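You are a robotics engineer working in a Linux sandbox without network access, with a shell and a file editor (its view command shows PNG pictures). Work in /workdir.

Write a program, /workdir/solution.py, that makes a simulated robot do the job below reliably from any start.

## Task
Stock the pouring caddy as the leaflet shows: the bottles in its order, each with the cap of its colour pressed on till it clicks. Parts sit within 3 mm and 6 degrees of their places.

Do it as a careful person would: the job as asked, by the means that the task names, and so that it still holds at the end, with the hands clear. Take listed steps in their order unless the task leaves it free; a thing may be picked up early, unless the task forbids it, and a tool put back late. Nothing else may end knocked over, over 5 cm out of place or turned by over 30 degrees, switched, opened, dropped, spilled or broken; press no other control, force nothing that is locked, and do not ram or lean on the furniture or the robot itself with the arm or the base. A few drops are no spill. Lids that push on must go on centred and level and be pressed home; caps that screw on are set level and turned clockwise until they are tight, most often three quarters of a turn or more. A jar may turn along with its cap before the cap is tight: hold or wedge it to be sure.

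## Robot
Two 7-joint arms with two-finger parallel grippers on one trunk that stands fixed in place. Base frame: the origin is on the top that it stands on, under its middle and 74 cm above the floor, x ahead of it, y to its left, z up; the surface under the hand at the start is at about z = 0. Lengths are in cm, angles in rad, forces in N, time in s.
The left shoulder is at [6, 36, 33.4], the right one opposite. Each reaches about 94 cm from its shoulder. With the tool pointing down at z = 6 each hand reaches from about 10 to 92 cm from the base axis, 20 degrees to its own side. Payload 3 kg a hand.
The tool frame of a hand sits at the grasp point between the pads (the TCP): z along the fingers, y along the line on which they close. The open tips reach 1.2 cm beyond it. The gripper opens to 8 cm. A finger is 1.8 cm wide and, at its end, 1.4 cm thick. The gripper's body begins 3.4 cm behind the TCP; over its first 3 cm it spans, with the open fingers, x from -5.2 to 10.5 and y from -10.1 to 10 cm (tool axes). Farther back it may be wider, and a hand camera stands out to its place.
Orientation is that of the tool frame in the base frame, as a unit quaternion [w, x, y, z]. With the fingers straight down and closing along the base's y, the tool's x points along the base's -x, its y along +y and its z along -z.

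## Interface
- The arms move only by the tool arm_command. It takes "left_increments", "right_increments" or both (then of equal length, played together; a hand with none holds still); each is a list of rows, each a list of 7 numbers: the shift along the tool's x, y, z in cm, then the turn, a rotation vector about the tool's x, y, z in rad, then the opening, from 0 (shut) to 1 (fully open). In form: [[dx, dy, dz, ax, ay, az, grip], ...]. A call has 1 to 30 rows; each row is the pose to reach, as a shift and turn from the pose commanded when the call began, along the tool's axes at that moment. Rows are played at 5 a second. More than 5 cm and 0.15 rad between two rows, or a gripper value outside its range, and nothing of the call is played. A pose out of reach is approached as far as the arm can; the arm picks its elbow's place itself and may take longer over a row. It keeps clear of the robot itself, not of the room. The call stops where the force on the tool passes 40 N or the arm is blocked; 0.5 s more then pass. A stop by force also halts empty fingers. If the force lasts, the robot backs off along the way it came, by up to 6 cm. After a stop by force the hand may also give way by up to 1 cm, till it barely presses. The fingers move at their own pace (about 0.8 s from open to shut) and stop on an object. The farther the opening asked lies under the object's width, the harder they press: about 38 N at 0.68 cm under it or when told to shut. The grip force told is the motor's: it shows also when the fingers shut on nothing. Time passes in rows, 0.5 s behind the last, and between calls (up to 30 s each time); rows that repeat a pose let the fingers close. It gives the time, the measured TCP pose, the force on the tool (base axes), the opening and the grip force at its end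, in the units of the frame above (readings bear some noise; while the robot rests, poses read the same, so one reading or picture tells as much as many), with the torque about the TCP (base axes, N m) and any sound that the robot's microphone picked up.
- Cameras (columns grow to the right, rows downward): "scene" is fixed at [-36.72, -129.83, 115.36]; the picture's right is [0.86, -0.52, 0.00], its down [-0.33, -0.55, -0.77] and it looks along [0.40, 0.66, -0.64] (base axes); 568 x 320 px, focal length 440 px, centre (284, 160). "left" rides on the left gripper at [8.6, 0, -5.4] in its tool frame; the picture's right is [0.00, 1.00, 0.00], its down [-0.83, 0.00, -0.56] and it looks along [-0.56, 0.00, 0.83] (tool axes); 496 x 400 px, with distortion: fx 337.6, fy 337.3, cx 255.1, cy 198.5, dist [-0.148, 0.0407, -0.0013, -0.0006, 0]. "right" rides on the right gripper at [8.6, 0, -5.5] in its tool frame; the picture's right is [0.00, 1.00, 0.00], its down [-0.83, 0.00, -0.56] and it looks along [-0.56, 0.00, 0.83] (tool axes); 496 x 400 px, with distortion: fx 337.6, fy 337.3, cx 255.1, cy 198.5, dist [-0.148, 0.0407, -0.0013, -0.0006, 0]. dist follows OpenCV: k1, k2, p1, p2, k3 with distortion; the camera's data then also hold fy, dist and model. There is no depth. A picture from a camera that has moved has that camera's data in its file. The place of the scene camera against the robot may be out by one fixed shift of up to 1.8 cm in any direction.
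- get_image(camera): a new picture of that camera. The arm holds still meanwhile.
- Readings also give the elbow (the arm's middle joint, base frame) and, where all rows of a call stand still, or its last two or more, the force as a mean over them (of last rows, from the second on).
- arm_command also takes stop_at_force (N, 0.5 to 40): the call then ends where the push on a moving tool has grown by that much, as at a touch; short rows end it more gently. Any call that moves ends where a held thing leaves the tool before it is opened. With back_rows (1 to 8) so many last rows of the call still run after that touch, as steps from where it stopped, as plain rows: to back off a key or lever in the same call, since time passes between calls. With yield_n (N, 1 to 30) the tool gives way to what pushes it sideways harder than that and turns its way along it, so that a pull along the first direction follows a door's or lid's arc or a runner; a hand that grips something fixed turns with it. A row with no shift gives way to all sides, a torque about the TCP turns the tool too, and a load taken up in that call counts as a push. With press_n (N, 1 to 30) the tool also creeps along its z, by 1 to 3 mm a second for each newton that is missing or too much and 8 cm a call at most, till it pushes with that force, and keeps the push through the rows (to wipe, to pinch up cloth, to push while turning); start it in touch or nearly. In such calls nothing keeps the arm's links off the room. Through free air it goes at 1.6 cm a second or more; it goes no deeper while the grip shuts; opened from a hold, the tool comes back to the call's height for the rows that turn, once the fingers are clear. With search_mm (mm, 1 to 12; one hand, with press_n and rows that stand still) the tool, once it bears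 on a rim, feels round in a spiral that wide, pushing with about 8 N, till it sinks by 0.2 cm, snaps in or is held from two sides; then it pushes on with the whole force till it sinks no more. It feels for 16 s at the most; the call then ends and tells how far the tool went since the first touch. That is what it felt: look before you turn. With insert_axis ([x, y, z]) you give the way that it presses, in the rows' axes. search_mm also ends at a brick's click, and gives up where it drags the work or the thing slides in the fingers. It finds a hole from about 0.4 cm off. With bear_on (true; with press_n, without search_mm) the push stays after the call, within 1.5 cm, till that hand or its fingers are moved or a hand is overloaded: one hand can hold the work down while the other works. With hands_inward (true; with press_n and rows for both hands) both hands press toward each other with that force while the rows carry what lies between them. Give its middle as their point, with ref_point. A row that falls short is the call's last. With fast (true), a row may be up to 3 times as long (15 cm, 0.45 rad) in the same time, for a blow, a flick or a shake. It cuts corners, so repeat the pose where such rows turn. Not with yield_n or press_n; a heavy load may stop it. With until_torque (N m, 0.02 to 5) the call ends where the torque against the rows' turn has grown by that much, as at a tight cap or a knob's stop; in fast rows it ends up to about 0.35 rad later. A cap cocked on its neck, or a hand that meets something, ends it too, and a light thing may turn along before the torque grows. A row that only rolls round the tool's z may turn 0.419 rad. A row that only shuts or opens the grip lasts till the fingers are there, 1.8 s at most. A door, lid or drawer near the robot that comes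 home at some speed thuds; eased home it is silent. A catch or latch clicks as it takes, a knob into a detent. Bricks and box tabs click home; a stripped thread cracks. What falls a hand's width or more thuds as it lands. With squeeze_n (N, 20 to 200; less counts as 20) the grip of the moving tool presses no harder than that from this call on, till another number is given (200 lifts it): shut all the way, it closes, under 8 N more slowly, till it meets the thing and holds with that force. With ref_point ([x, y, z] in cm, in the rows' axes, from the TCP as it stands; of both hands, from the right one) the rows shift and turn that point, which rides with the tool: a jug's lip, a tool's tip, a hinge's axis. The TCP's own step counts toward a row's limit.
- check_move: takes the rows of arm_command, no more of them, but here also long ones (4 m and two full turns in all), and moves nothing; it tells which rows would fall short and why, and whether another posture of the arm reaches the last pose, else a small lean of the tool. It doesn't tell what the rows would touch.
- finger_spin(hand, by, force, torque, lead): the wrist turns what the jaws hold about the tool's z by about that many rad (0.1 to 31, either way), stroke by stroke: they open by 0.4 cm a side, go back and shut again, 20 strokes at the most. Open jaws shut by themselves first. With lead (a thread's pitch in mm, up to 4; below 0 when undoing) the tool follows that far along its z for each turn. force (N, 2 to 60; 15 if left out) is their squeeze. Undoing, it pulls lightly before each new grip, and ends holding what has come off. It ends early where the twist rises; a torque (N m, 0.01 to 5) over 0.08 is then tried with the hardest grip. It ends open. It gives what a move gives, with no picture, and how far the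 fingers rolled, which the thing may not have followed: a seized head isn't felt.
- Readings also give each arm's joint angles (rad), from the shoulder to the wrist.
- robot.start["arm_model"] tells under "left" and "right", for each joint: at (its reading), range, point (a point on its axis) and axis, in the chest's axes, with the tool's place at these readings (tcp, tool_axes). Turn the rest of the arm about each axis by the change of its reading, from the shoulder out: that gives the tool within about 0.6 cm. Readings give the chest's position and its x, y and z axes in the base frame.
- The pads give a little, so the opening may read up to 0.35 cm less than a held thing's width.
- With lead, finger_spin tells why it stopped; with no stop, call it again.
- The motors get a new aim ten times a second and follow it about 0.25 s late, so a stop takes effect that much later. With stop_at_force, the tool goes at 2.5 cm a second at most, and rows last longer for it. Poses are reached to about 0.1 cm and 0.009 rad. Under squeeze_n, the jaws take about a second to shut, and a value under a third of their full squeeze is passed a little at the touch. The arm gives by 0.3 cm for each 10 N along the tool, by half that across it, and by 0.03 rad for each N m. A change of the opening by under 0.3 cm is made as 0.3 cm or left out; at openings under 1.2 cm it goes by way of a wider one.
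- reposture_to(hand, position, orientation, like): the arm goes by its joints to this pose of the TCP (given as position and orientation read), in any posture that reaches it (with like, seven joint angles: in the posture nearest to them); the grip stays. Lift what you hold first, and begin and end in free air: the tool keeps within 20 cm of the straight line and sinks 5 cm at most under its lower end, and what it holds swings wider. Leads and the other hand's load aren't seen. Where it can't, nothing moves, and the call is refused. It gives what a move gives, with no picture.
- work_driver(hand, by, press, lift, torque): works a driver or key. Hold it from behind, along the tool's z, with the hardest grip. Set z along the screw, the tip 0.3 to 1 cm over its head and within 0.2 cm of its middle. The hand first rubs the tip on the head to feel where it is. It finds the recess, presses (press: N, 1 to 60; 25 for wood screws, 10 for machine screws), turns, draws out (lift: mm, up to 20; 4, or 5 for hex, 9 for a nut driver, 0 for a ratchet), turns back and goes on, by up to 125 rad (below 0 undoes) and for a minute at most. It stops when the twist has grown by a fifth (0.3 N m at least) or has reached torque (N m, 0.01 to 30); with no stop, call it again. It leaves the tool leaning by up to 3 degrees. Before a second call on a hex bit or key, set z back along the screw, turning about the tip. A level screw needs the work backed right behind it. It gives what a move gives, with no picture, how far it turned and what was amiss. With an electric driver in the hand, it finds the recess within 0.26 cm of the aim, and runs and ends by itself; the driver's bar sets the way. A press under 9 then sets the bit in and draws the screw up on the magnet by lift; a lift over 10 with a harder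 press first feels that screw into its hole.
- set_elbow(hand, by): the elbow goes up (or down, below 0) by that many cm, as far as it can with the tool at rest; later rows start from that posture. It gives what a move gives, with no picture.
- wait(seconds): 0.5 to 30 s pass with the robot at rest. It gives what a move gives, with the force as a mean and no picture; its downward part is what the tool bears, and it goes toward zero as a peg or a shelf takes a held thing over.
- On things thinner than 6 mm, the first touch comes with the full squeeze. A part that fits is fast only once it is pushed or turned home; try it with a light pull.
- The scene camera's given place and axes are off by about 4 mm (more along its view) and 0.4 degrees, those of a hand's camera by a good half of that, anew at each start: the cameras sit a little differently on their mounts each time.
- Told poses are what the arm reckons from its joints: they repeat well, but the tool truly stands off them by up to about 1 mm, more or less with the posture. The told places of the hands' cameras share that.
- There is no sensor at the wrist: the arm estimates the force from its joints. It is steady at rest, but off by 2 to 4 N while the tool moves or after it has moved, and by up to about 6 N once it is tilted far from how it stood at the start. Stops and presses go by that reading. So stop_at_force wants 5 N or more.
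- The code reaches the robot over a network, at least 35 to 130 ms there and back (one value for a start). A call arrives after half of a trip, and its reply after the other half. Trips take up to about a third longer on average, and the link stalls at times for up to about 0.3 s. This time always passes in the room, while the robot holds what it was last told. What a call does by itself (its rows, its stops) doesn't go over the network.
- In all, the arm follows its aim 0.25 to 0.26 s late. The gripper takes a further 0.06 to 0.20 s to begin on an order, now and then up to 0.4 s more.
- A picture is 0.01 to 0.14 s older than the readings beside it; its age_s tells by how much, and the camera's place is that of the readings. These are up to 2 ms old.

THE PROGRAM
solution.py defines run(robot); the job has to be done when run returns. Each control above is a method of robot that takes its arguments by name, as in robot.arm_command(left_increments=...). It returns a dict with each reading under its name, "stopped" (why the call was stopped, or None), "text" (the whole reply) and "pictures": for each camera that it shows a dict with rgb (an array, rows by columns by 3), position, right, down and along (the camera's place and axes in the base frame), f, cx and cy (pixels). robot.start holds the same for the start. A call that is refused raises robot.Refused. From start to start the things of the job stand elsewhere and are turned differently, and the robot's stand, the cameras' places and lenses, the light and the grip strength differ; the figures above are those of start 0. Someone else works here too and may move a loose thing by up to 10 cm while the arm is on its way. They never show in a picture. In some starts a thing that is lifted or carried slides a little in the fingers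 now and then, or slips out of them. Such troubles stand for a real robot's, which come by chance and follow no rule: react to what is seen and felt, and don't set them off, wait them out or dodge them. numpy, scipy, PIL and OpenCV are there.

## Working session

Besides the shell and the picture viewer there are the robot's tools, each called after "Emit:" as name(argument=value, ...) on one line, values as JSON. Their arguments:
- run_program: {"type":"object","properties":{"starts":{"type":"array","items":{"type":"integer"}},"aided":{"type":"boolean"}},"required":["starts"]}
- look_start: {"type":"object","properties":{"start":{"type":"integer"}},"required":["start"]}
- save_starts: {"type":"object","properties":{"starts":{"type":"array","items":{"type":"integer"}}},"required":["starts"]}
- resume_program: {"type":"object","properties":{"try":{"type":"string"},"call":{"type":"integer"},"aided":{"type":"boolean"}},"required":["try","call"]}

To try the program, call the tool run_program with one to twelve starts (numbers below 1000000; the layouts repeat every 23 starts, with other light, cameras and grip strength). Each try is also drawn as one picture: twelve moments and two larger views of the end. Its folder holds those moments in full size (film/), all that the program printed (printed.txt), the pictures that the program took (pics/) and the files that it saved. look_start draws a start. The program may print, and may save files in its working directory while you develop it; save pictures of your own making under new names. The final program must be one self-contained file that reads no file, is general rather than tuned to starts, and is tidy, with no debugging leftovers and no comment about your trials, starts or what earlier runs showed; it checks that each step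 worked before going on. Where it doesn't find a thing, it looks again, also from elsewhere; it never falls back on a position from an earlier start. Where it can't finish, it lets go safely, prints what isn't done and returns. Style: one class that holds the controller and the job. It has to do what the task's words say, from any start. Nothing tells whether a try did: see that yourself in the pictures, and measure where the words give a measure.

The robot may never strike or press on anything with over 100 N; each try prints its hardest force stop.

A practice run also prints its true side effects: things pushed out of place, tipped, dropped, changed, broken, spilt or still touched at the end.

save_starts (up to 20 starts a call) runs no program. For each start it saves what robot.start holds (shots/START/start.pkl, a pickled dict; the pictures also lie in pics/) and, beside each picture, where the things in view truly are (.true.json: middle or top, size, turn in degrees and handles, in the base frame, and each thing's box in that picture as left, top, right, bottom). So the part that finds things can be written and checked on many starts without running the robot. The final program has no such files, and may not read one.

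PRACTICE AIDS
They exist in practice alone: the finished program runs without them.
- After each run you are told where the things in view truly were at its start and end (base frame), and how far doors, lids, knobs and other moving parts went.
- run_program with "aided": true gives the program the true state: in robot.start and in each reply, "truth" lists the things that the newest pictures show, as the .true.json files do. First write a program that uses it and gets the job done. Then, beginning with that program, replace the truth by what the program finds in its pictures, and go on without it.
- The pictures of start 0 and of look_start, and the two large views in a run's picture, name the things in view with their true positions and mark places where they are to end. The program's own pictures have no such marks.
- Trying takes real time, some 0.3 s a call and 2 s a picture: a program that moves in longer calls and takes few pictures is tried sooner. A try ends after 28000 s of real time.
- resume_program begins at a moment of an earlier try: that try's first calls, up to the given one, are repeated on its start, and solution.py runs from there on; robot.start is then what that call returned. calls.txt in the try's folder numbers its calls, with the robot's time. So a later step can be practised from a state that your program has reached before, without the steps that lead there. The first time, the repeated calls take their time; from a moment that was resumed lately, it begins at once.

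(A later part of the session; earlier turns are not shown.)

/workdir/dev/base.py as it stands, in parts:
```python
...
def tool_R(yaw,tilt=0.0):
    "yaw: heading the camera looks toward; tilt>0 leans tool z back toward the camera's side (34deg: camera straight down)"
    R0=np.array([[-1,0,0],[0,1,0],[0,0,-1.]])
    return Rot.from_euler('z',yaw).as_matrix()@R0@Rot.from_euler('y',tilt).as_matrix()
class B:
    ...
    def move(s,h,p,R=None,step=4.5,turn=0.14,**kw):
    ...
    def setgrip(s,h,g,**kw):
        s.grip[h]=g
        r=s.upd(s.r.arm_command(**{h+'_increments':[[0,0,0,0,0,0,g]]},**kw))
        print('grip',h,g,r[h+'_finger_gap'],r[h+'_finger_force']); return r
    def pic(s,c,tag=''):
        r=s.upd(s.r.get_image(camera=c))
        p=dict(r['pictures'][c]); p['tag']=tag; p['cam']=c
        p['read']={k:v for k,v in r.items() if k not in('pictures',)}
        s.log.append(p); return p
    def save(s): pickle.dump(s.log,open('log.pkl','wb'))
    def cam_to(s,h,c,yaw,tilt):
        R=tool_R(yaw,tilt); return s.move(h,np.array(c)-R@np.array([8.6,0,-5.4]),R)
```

```bash
cd /workdir; ls runs/003_start0 runs/003_start0/*/; head -c 2500 runs/003_start0/printed.txt; head -5 runs/003_start0/calls.txt; cat > dev/mont.py <<'E'
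import sys,pickle,cv2,numpy as np
def mont(ims,cols,out,sc=1.0):
    ims=[cv2.resize(i,None,fx=sc,fy=sc,interpolation=cv2.INTER_CUBIC) if sc!=1 else i for i in ims]
    H=max(i.shape[0] for i in ims);W=max(i.shape[1] for i in ims)
    rows=(len(ims)+cols-1)//cols
    o=np.zeros((rows*H,cols*W,3),np.uint8)
    for k,i in enumerate(ims): o[k//cols*H:k//cols*H+i.shape[0],k%cols*W:k%cols*W+i.shape[1]]=i
    cv2.imwrite(out,o[...,::-1])
if __name__=='__main__':
    L=pickle.load(open(sys.argv[1]+'/log.pkl','rb'))
    idx=[int(a) for a in sys.argv[2].split(',')]
    mont([np.ascontiguousarray(L[i]['rgb'][::-1,::-1] if L[i]['cam']!='scene' else L[i]['rgb']) for i in idx],int(sys.argv[3]),'/workdir/pics/m.png',float(sys.argv[4]))
E
python3 dev/mont.py runs/003_start0 0,1,2,3 2 2
```

```text
runs/003_start0:
calls.txt
film
film.png
log.pkl
pics
printed.txt
solution.py

runs/003_start0/film/:
00_0s.png
01_7s.png
02_7s.png
03_13s.png
04_19s.png
05_19s.png
06_25s.png
07_25s.png
08_30s.png
09_30s.png
10_30s.png
11_30s.png

runs/003_start0/pics/:
000_left.json
000_left.png
000_right.json
000_right.png
000_scene.json
000_scene.png
004_left.json
004_left.png
006_left.json
006_left.png
009_left.json
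009_left.png
011_left.json
011_left.png
013_left.json
013_left.png
016_left.json
016_left.png
018_left.json
018_left.png
020_left.json
020_left.png
023_left.json
023_left.png
026_right.json
026_right.png
029_right.json
029_right.png
031_right.json
031_right.png
034_right.json
034_right.png
035_scene.json
035_scene.png
dict_keys(['stopped', 'text', 'clock', 'left_position', 'left_orientation', 'left_wrist_force', 'left_torque', 'left_finger_gap', 'left_finger_force', 'left_joint angles', 'left_elbow', 'right_position', 'right_orientation', 'right_wrist_force', 'right_torque', 'right_finger_gap', 'right_finger_force', 'right_joint angles', 'right_elbow', 'chest position', 'chest axes', 'truth', 'pictures', 'arm_model'])
move right [ 40 -50  35] err [-0.1   0.04 -0.06] 0.0028 None q [-0.312, -0.583, -0.07, 2.587, -0.042, 1.136, -0.356] F [0.0, -0.2, -2.3]
clock: 1.0
left_position: [53.42, -2.87, 25.36]
left_orientation: [0.0, -0.001, 1.0, 0.0]
left_wrist_force: [0.1, -0.6, -0.1]
left_torque: [0.06, 0.11, -0.04]
left_finger_gap: 8.0
left_finger_force: 0.0
left_joint angles: [0.618, 0.272, 0.075, 1.918, -0.024, 0.951, 0.705]
left_elbow: [19.0, 26.0, 61.59]
right_position: [39.9, -49.96, 34.94]
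right_orientation: [0.001, -0.001, 1.0, 0.0]
right_wrist_force: [0.0, -0.2, -2.3]
right_torque: [0.11, 0.04, -0.06]
right_finger_gap: 8.0
right_finger_force: 0.2
right_joint angles: [-0.312, -0.583, -0.07, 2.587, -0.042, 1.136, -0.356]
right_elbow: [-4.18, -33.31, 64.29]
right joints allow a turn about the tool's z of: [3.491, -4.189]
chest position: [-0.01, -0.01, 33.41]
chest axes: [[1.0, 0.0, 0.0], [0.0, 1.0, 0.0], [0.0, 0.0, 1.0]]
dict_keys(['stopped', 'text', 'clock', 'left_position', 'left_orientation', 'left_wrist_force', 'left_torque', 'left_finger_gap', 'left_finger_force', 'left_joint angles', 'left_elbow', 'right_position', 'right_orientation', 'right_wrist_force', 'right_torque', 'right_finger_gap', 'right_finger_force', 'right_joint angles', 'right_elbow', "right joints allow a turn about the tool's z of", 'chest position', 'chest axes', 'truth', 'pictures'])
move left [45  0 36] err [-0.02  0.   -0.01] 0.0049 None q [0.634, -0.073, 0.108, 2.084, 0.009, 1.127, 0.74] F [0.4, -2.3, 0.1]
move left [49.7  -7.   29.01] err [-0.05  0.04 -0.04] 0.0111 None q [0.679, 0.157, 0.141, 2.032, -0.295, 0.803, 0.998] F [0.1, -1.3, -0.2]
move left [55.93 -2.   25.87] err [0.03 0.03 0.07] 0.0068 None q [0.611, 0.208, 0.068, 2.08, -0.405, 0.611, 0.981] F [-0.1, -1.1, 0.3]
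move left [ 53.93 -20.    27.87] err [ 0.08 -0.09 -0.02] 0.0045 None q [0.812, 0.536, 0.127, 1.515, -0.433, 0.923, 1.154] F [0.6, -1.2, 0.6]
move left [52.93 -5.   17.87] err [ 0.01  0.11 -0.01] 0.0052 None q [0.689, 0.34, 0.042, 2.112, -0.545, 0.482, 1.189] F [-0.4, -0.1, -0.1]
move left [ 35.11 -13.7   28.71] err [-0.05 -1 1.0 s arm_command
2 2.4 s arm_command
3 3.7 s arm_command
4 3.8 s get_image
5 4.8 s arm_command
```

View /workdir/pics/m.png

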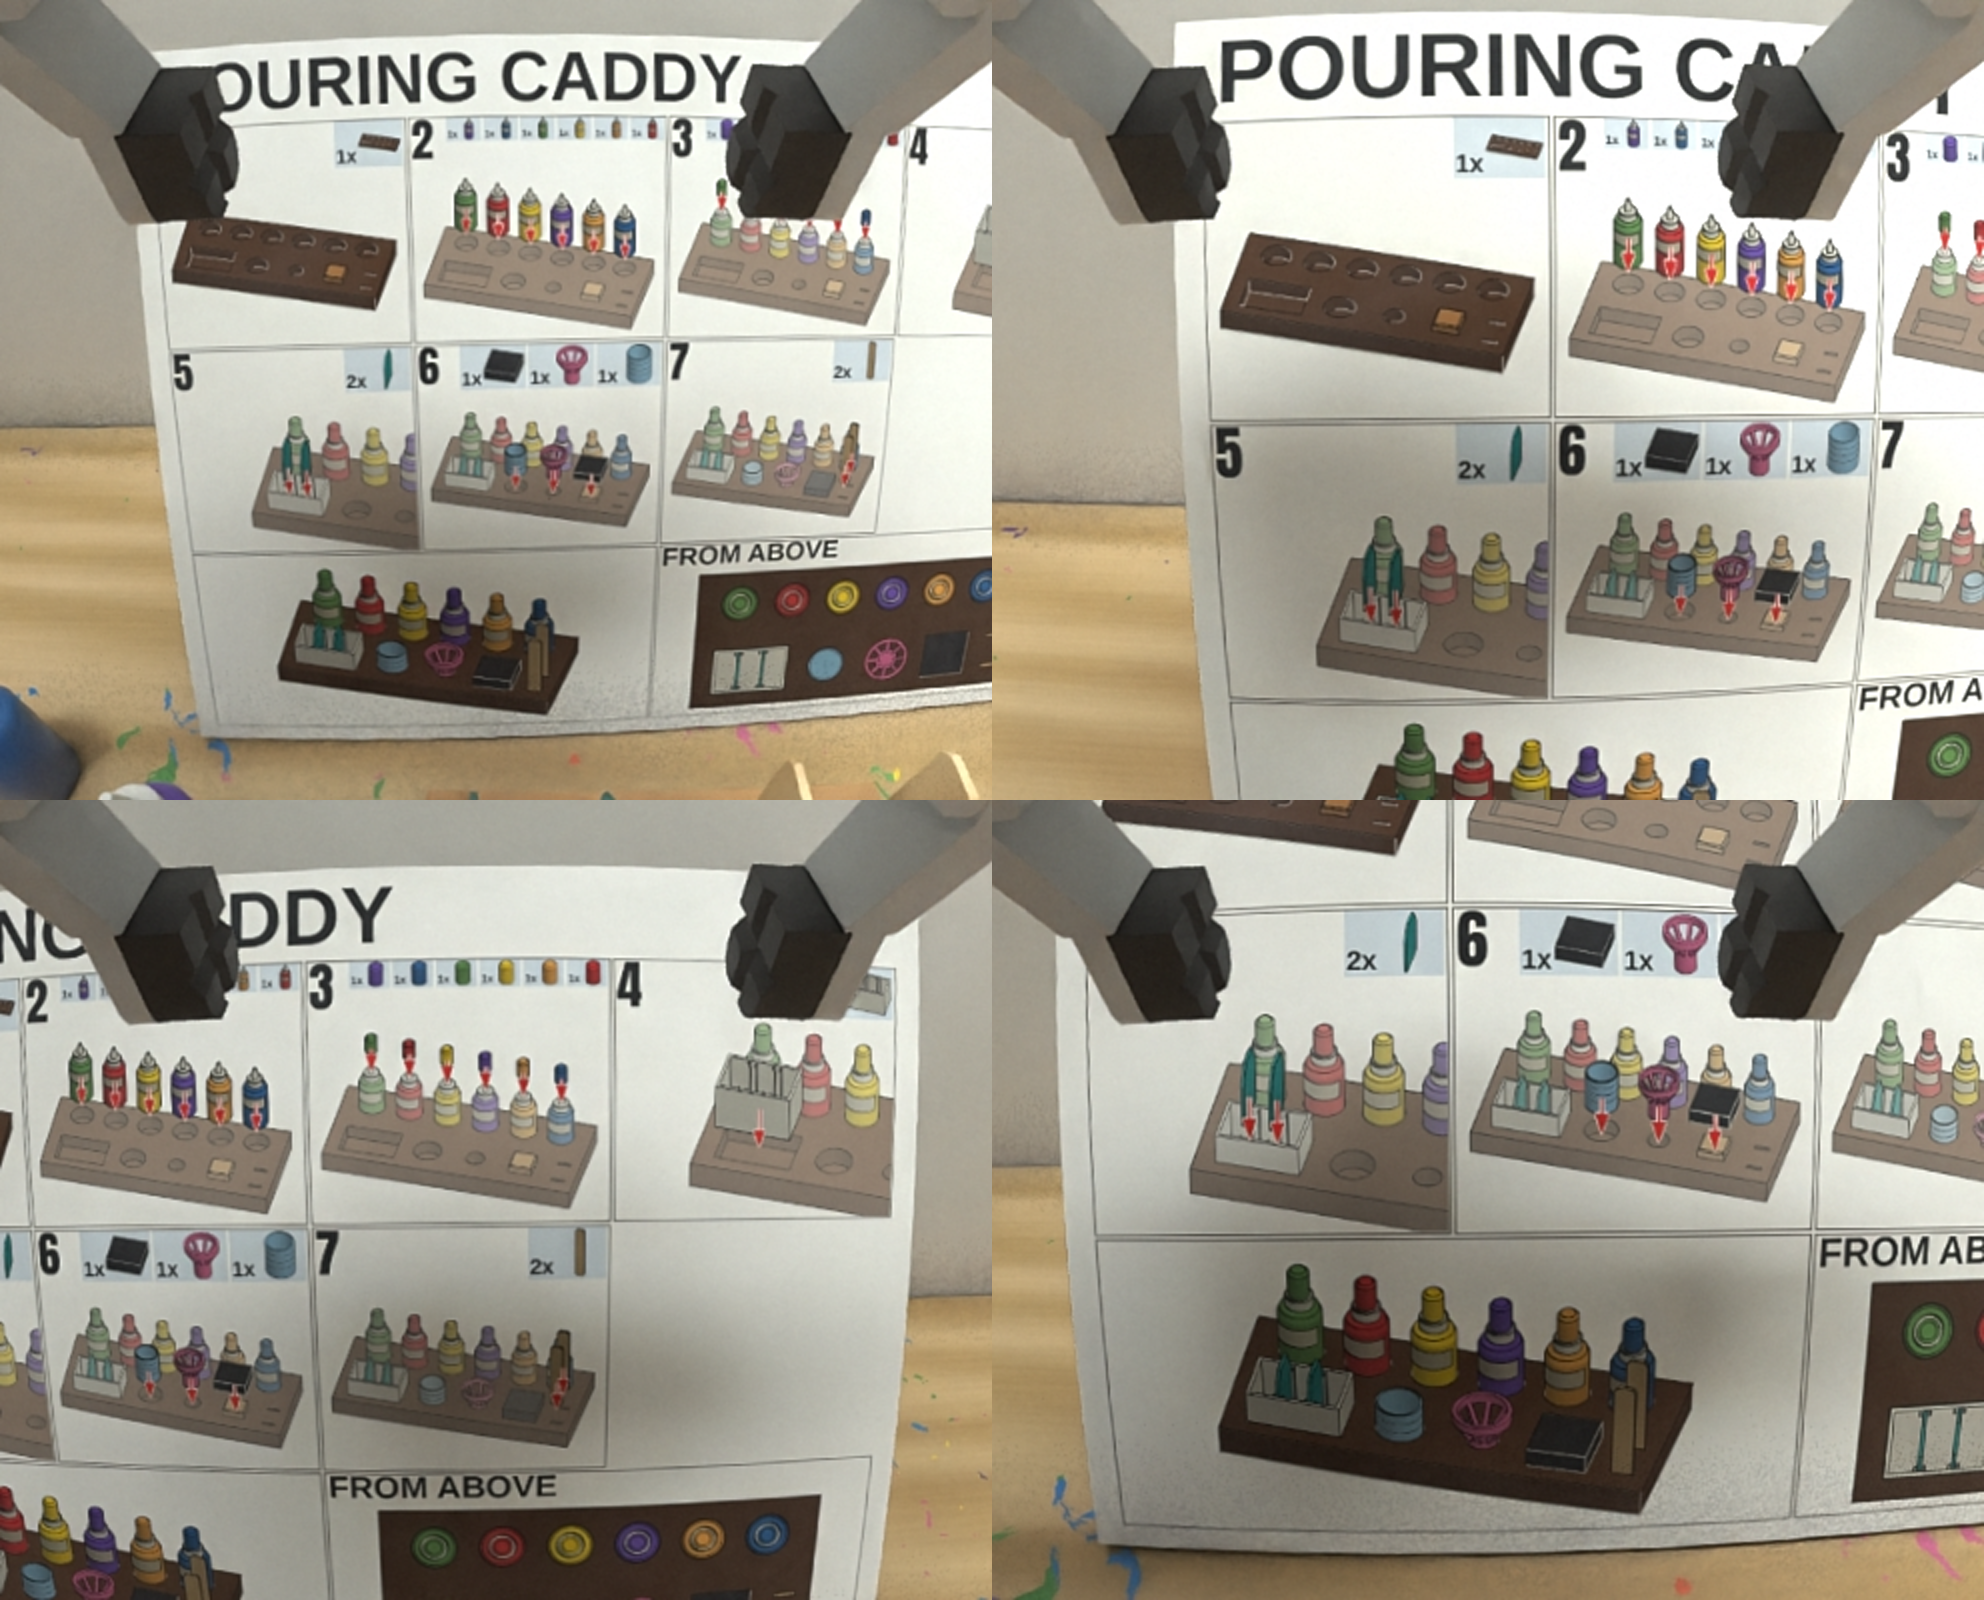

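```bash
cd /workdir; python3 dev/mont.py runs/003_start0 4,5,6,7,8,9,10,11,12 3 1.33; python3 - <<'E'
import pickle
L=pickle.load(open('/workdir/runs/003_start0/log.pkl','rb'))
print(L[5]['read']['truth'])
E
```

```text
[{'name': 'pouring caddy', 'centre': [30.7, -13.7, 2.1], 'size': [35.6, 15.0, 4.2], 'yaw': -90.0, 'tilt': 0, 'foot_top_z': [0.0, 4.2]}, {'name': 'red paint bottle', 'centre': [39.9, 11.0, 4.9], 'size': [3.6, 3.6, 9.8], 'yaw': 43.0, 'tilt': 0, 'foot_top_z': [0.0, 9.8]}, {'name': 'orange paint bottle', 'centre': [15.9, 25.6, 4.9], 'size': [3.6, 3.6, 9.8], 'yaw': 33.0, 'tilt': 0, 'foot_top_z': [0.0, 9.8]}, {'name': 'yellow paint bottle', 'centre': [11.2, -7.7, 4.9], 'size': [3.6, 3.6, 9.8], 'yaw': 166.0, 'tilt': 0, 'foot_top_z': [0.0, 9.8]}, {'name': 'blue paint bottle', 'centre': [50.0, 13.9, 4.9], 'size': [3.6, 3.6, 9.8], 'yaw': -147.0, 'tilt': 0, 'foot_top_z': [0.0, 9.8]}, {'name': 'purple paint bottle', 'centre': [46.5, 5.3, 4.9], 'size': [3.6, 3.6, 9.8], 'yaw': -58.0, 'tilt': 0, 'foot_top_z': [0.0, 9.8]}, {'name': 'split cup', 'centre': [36.5, -40.5, 2.5], 'size': [7.8, 5.0, 5.0], 'yaw': -97.0, 'tilt': 0, 'foot_top_z': [0.0, 5.0]}, {'name': 'cup divider', 'centre': [46.3, -6.3, 3.8], 'size': [0.3, 4.3, 6.6], 'yaw': -92.0, 'tilt': 0, 'foot_top_z': [0.5, 7.1]}, {'name': 'paint stirrer', 'centre': [46.0, -16.1, 6.3], 'size': [1.8, 0.3, 11.5], 'yaw': -2.0, 'tilt': 2, 'foot_top_z': [0.5, 12.0]}, {'name': 'cup divider', 'centre': [46.2, -11.3, 3.8], 'size': [0.3, 4.3, 6.6], 'yaw': -92.0, 'tilt': 0, 'foot_top_z': [0.5, 7.1]}, {'name': 'paint stirrer', 'centre': [45.9, -21.1, 6.3], 'size': [1.8, 0.3, 11.5], 'yaw': -2.0, 'tilt': 2, 'foot_top_z': [0.5, 12.0]}, {'name': 'measuring cup', 'centre': [22.9, -36.1, 2.4], 'size': [3.8, 3.8, 4.8], 'yaw': 179.0, 'tilt':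 0, 'foot_top_z': [0.0, 4.8]}, {'name': 'flower strainer', 'centre': [36.5, -51.3, 2.7], 'size': [4.8, 4.8, 5.3], 'yaw': 116.0, 'tilt': 0, 'foot_top_z': [0.0, 5.3]}, {'name': 'small black canvas', 'centre': [49.7, -40.7, 0.9], 'size': [5.0, 5.0, 1.8], 'yaw': 44.0, 'tilt': 0, 'foot_top_z': [0.0, 1.8]}, {'name': 'red spout cap', 'centre': [17.6, -36.5, 0.9], 'size': [1.7, 1.7, 2.4], 'yaw': -107.0, 'tilt': 90, 'foot_top_z': [0.0, 1.7]}, {'name': 'orange spout cap', 'centre': [45.7, -26.6, 0.9], 'size': [1.7, 1.7, 2.4], 'yaw': -130.0, 'tilt': 90, 'foot_top_z': [0.0, 1.7]}]
```

View /workdir/pics/m.png

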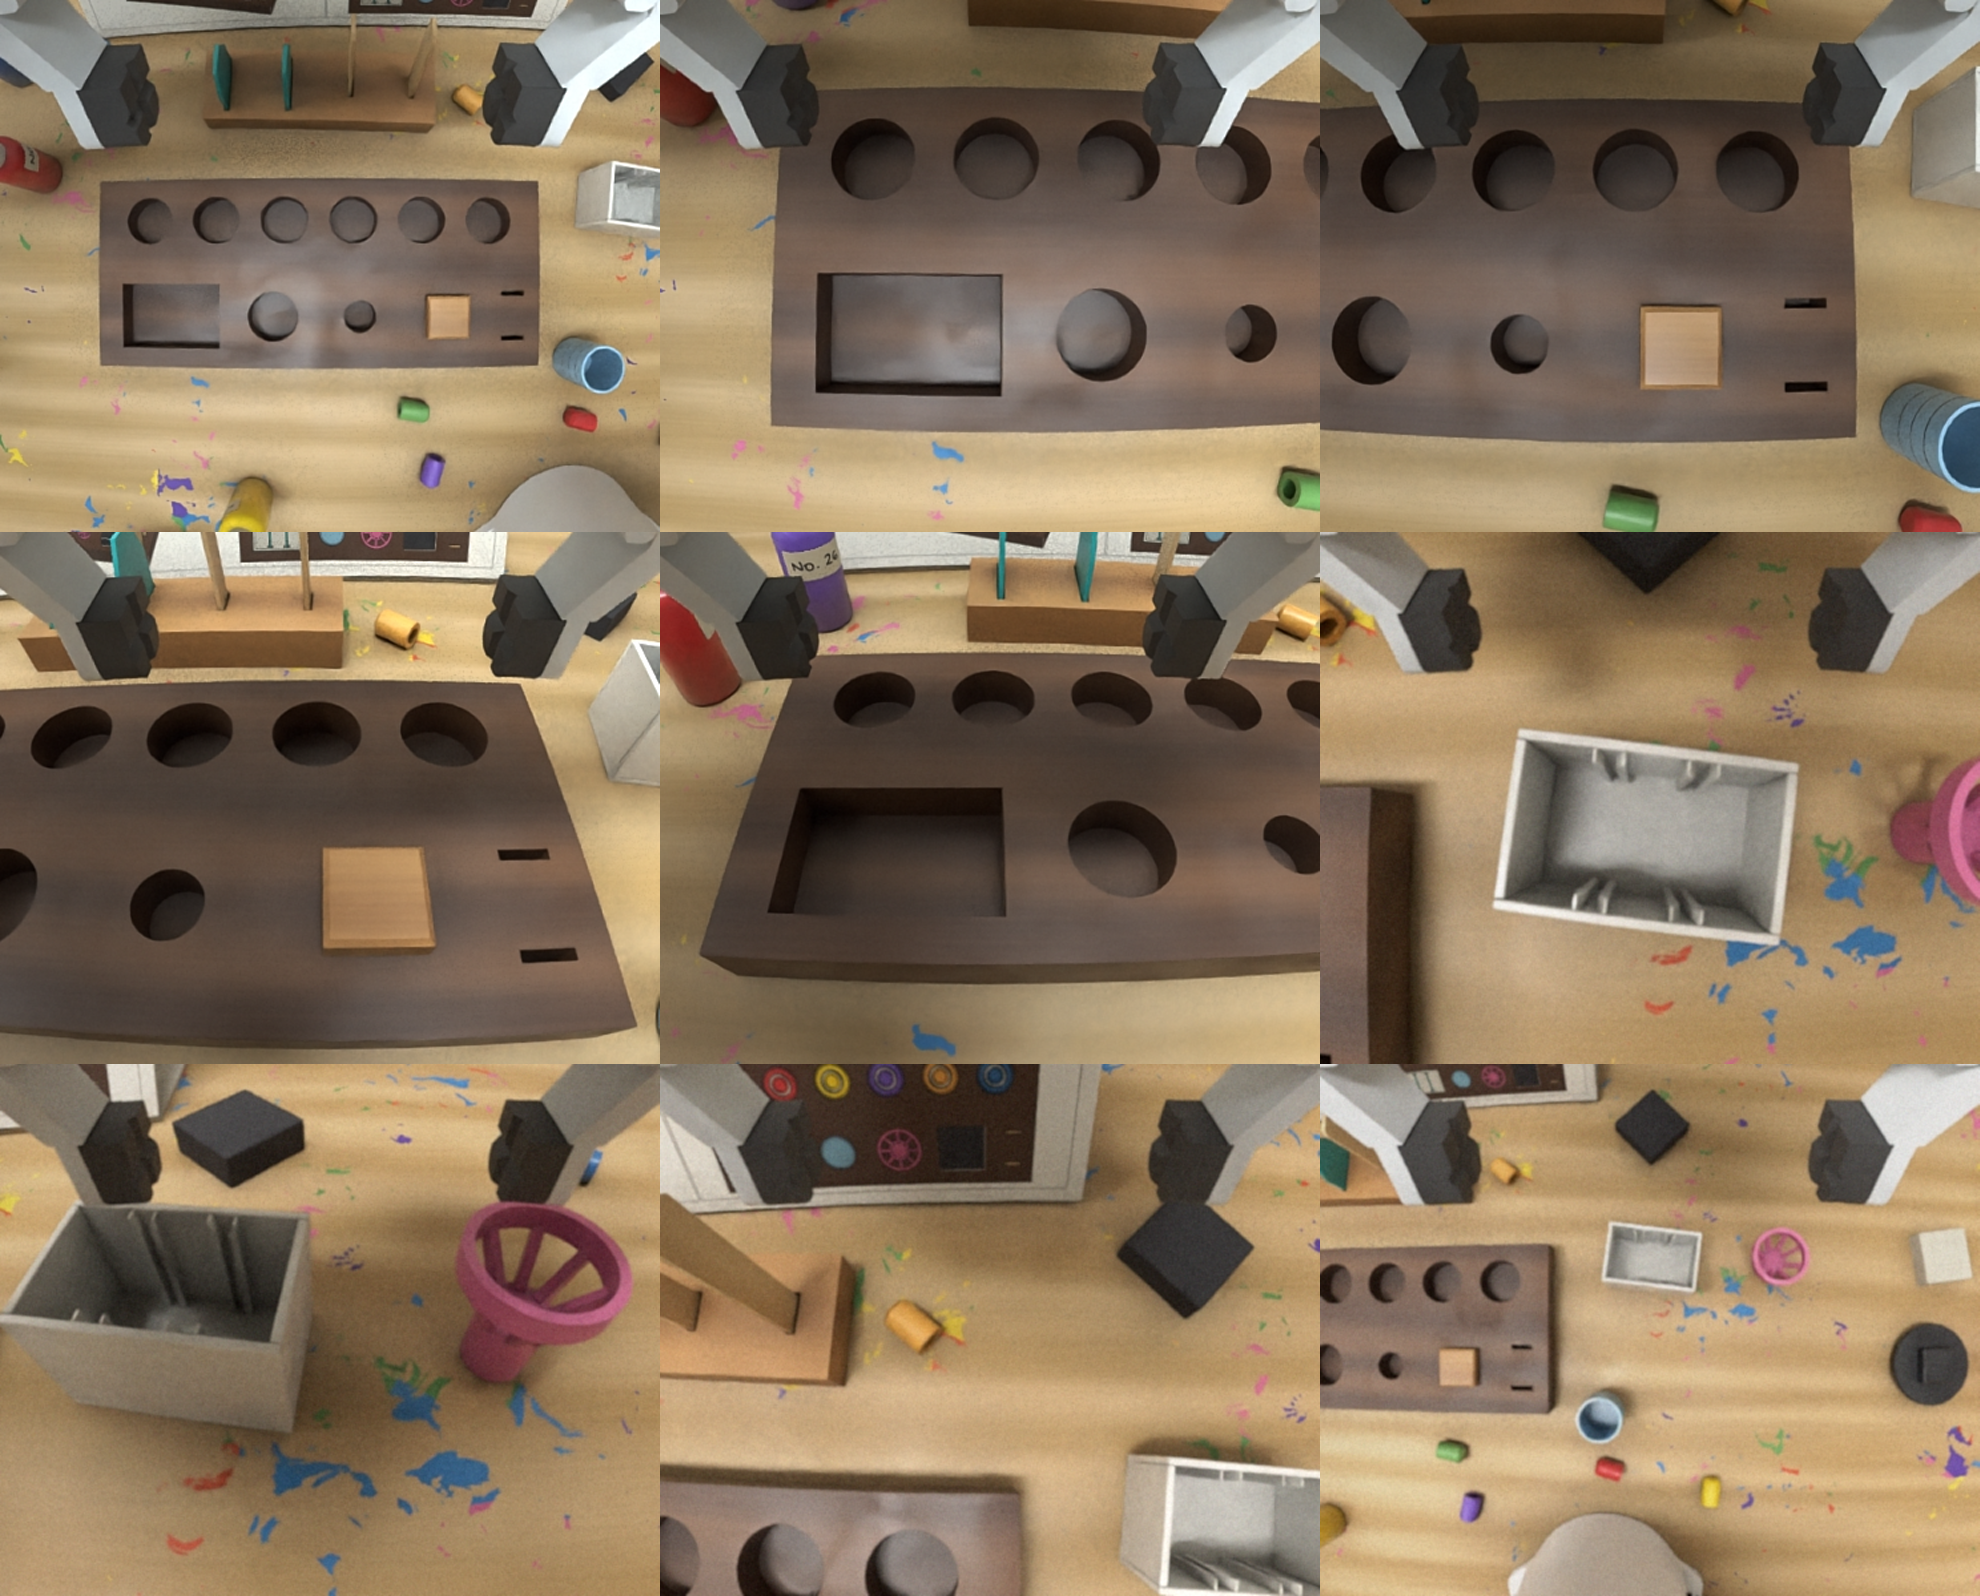

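View /workdir/runs/003_start0/film.png

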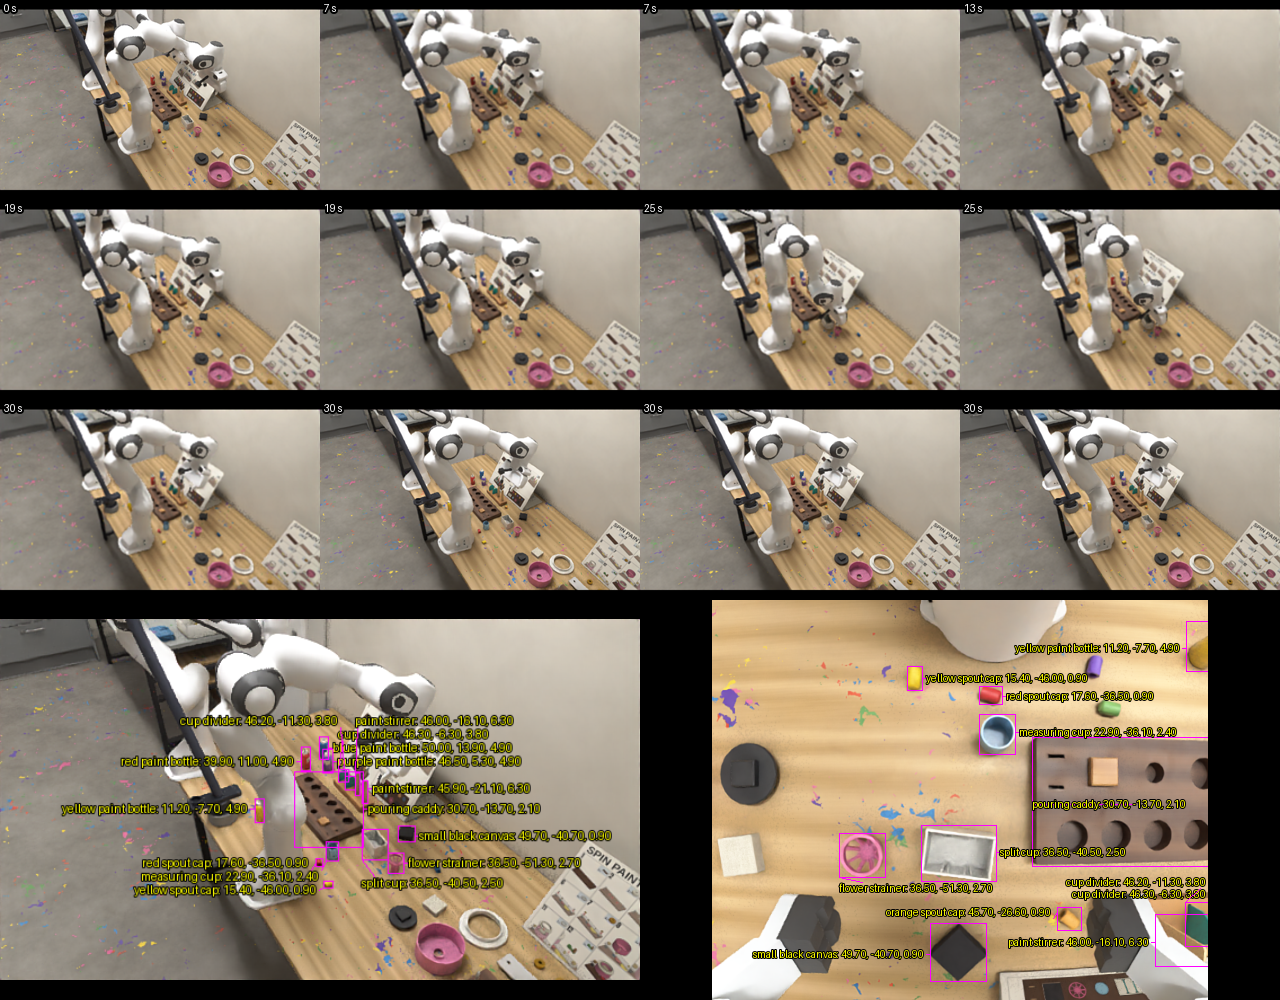

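```bash
cd /workdir; cat dev/base.py > solution.py; cat >> solution.py <<'E'
def run(robot):
    b=B(robot); d=np.radians
    b.move('left',[45,0,36],tool_R(0))
    b.move('left',[36,5,35],tool_R(0))
    b.cam_to('right',[36,-27,36],d(90),d(-56)); b.pic('right','hand')
    b.move('left',[36,5,35],tool_R(d(90))); b.pic('right','hand')
    b.setgrip('left',0.2)
    b.move('left',[36,-7,35],tool_R(d(90))); b.pic('right','hand')
    b.move('left',[36,5,35],tool_R(d(-90)));b.pic('right','hand')
    b.setgrip('left',0.6)
    b.move('left',[36,-9,35],tool_R(d(-90),d(-45)));b.pic('right','hand')
    b.move('left',[36,-9,35],tool_R(d(-90),d(-90)));b.pic('right','hand')
    b.move('left',[36,-9,35],tool_R(d(-45),d(0)));b.pic('right','hand')
    b.move('left',[36,-5,35],tool_R(d(0),d(0)));b.pic('right','hand')
    b.pic('left','self')
    b.setgrip('left',0.0);b.pic('left','self')
    b.setgrip('left',1.0)
    b.move('right',[40,-50,35],tool_R(0))
    b.cam_to('left',[28,-10,18],d(0),d(-22));b.pic('left','rack')
    b.cam_to('left',[35,-25,22],d(50),d(-10));b.pic('left','rack')
    b.cam_to('left',[45,-25,24],d(90),d(0));b.pic('left','rack')
    b.cam_to('left',[42,-12,26],d(0),d(20));b.pic('left','rack')
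    b.cam_to('left',[32,-5,18],d(50),d(-20));b.pic('left','bottles')
    b.move('left',[36,5,35],tool_R(0));b.pic('left','bottles')
    b.save()
E
```

```text
(no output)
```

Emit:
run_program(starts=[0])

```text
start 0: the program ran to its end; ended at 48 s after 37 calls; force stops 1, the hardest at 46 N; side effects: none; picture: runs/004_start0/film.png
truly, at the start (base frame, cm): pouring caddy middle [30.7, -13.7, 2.1], turned -90.0 degrees; red paint bottle middle [39.9, 11.0, 4.9], turned 43.0 degrees; orange paint bottle middle [15.9, 25.6, 4.9], turned 33.0 degrees; yellow paint bottle middle [11.2, -7.7, 4.9], turned 166.0 degrees; blue paint bottle middle [50.0, 13.9, 4.9], turned -147.0 degrees; purple paint bottle middle [46.5, 5.3, 4.9], turned -58.0 degrees; split cup middle [36.5, -40.5, 2.5], turned -97.0 degrees; cup divider middle [46.3, -6.3, 3.8], turned -92.0 degrees; paint stirrer middle [46.0, -16.1, 6.3], turned -2.0 degrees; cup divider middle [46.2, -11.3, 3.8], turned -92.0 degrees; paint stirrer middle [45.9, -21.1, 6.3], turned -2.0 degrees; measuring cup middle [22.9, -36.1, 2.4], turned 179.0 degrees; flower strainer middle [36.5, -51.3, 2.7], turned 116.0 degrees; small black canvas middle [49.7, -40.7, 0.9], turned 44.0 degrees; red spout cap middle [17.6, -36.5, 0.9], turned -107.0 degrees; orange spout cap middle [45.7, -26.6, 0.9], turned -130.0 degrees
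truly, at the end (base frame, cm): pouring caddy middle [30.7, -13.7, 2.1], turned -90.0 degrees; red paint bottle middle [39.9, 11.0, 4.9], turned 43.0 degrees; yellow paint bottle middle [11.2, -7.7, 4.9], turned 166.0 degrees; blue paint bottle middle [50.0, 13.9, 4.9], turned -147.0 degrees; purple paint bottle middle [46.5, 5.3, 4.9], turned -58.0 degrees; split cup middle [36.5, -40.5, 2.5], turned -97.0 degrees; cup divider middle [46.3, -6.3, 3.8], turned -92.0 degrees; paint stirrer middle [46.0, -16.1, 6.3], turned -2.0 degrees; cup divider middle [46.2, -11.3, 3.8], turned -92.0 degrees; paint stirrer middle [45.9, -21.1, 6.3], turned -2.0 degrees; measuring cup middle [22.9, -36.1, 2.4], turned 179.0 degrees; flower strainer middle [36.5, -51.3, 2.7], turned 116.0 degrees; small black canvas middle [49.7, -40.7, 0.9], turned 44.0 degrees; red spout cap middle [17.6, -36.5, 0.9], turned -107.0 degrees; orange spout cap middle [45.7, -26.6, 0.9], turned -130.0 degrees; yellow spout cap middle [15.4, -46.0, 0.9], turned 176.0 degrees
 0.01] 0.006 None q [0.635, -0.077, 0.108, 2.086, 0.009, 1.127, 0.74] F [1.1, -0.5, 0.7]
move left [36  5 35] err [0.08 0.05 0.02] 0.0028 None q [0.654, -0.368, 0.133, 2.409, 0.056, 1.101, 0.756] F [1.0, -1.9, 1.2]
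move right [ 36.   -17.71  40.11] err [ 0.03 -0.04 -0.  ] 0.0052 None q [0.648, -0.895, -0.426, 2.817, 0.738, 0.955, -1.628] F [2.7, 0.1, -2.1]
move left [36  5 35] err [-0.05 -0.05  0.03] 0.0049 None q [-0.031, -0.508, 0.75, 2.391, 0.367, 1.168, 2.075] F [0.7, -1.7, 0.6]
grip left 0.2 1.58 0.0
move left [36 -7 35] err [-0.03  0.02  0.04] 0.0072 None q [-0.593, -0.606, 1.347, 2.077, 0.614, 1.285, 2.079] F [0.7, -0.8, 0.7]
move left [36  5 35] err [ 0.06  0.01 -0.12] 0.0107 None q [0.164, -0.443, 0.581, 2.409, 0.265, 1.117, -0.995] F [0.6, -1.7, 0.6]
grip left 0.6 4.77 0.1
move left [36 -9 35] err [-0.03  0.    0.05] 0.0088 None q [0.456, -0.243, 0.466, 2.426, 1.203, 0.581, -1.56] F [1.6, 0.7, -0.3]
move left [36 -9 35] err [ 0.08  0.02 -0.05] 0.0111 None q [0.482, -0.15, 0.278, 2.574, 2.218, 1.134, -2.573] F [1.8, 2.7, -0.7]
move left [36 -9 35] err [-0.1   0.05  0.13] 0.0116 None q [0.154, -0.056, 0.819, 2.063, 0.042, 1.115, 0.155] F [-3.7, 3.8, 1.9]
move left [36 -5 35] err [-1.39 -2.56  0.11] 0.4826 stopped in row 5 (right hand): the force on the tool passed its limit at 46 N (the readings are from after the stop) (hand on the other arm); the commanded pose is now the measured one q [0.162, -0.159, 0.805, 2.15, 0.094, 1.073, 0.436] F [-0.2, -0.8, 1.0]
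grip left 0.0 0.0 29.9
grip left 1.0 8.0 0.1
move right [ 40 -50  35] err [ 0.07  0.03 -0.05] 0.0049 None q [-0.34, -0.576, -0.047, 2.583, -0.023, 1.133, -0.367] F [-1.0, -0.5, -1.1]
move left [ 38.   -10.    16.21] err [ 0.08  0.02 -0.02] 0.0052 None q [0.33, 0.319, 0.674, 2.25, -0.967, 0.639, 1.759] F [1.3, -0.5, -0.8]
move left [ 41.05 -17.79  18.18] err [-0.13 -0.04  0.05] 0.0088 None q [0.911, 0.483, 0.133, 1.785, -0.272, 0.955, 2.068] F [-0.4, -1.3, -0.6]
move left [ 45.  -16.4  18.6] err [ 0.01 -0.01  0.03] 0.0069 None q [1.765, 0.763, -0.997, 1.751, 0.728, 1.045, 2.077] F [0.0, -0.4, 0.6]
move left [ 48.23 -12.    17.98] err [-0.   -0.05 -0.05] 0.006 None q [1.288, 0.693, -0.642, 1.573, 0.635, 1.344, 0.443] F [0.2, -1.4, 1.6]
move left [38.38  2.61 15.87] err [ 0.02  0.06 -0.09] 0.0091 None q [2.299, 0.501, -1.36, 2.47, 0.253, 0.665, 1.618] F [0.2, -1.9, 0.3]
move left [36  5 35] err [ 0.01 -0.05  0.03] 0.0028 None q [2.827, 0.686, -2.178, 2.372, 0.576, 1.262, 0.328] F [0.4, -1.5, -0.5]
```

```bash
cd /workdir; python3 dev/mont.py runs/004_start0 0,1,2,3,4,5,6,8,9 3 1.33; cp pics/m.png pics/m2.png;  python3 dev/mont.py runs/004_start0 10,11,12,13,14,15 3 1.33
```

```text
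(no output)
```

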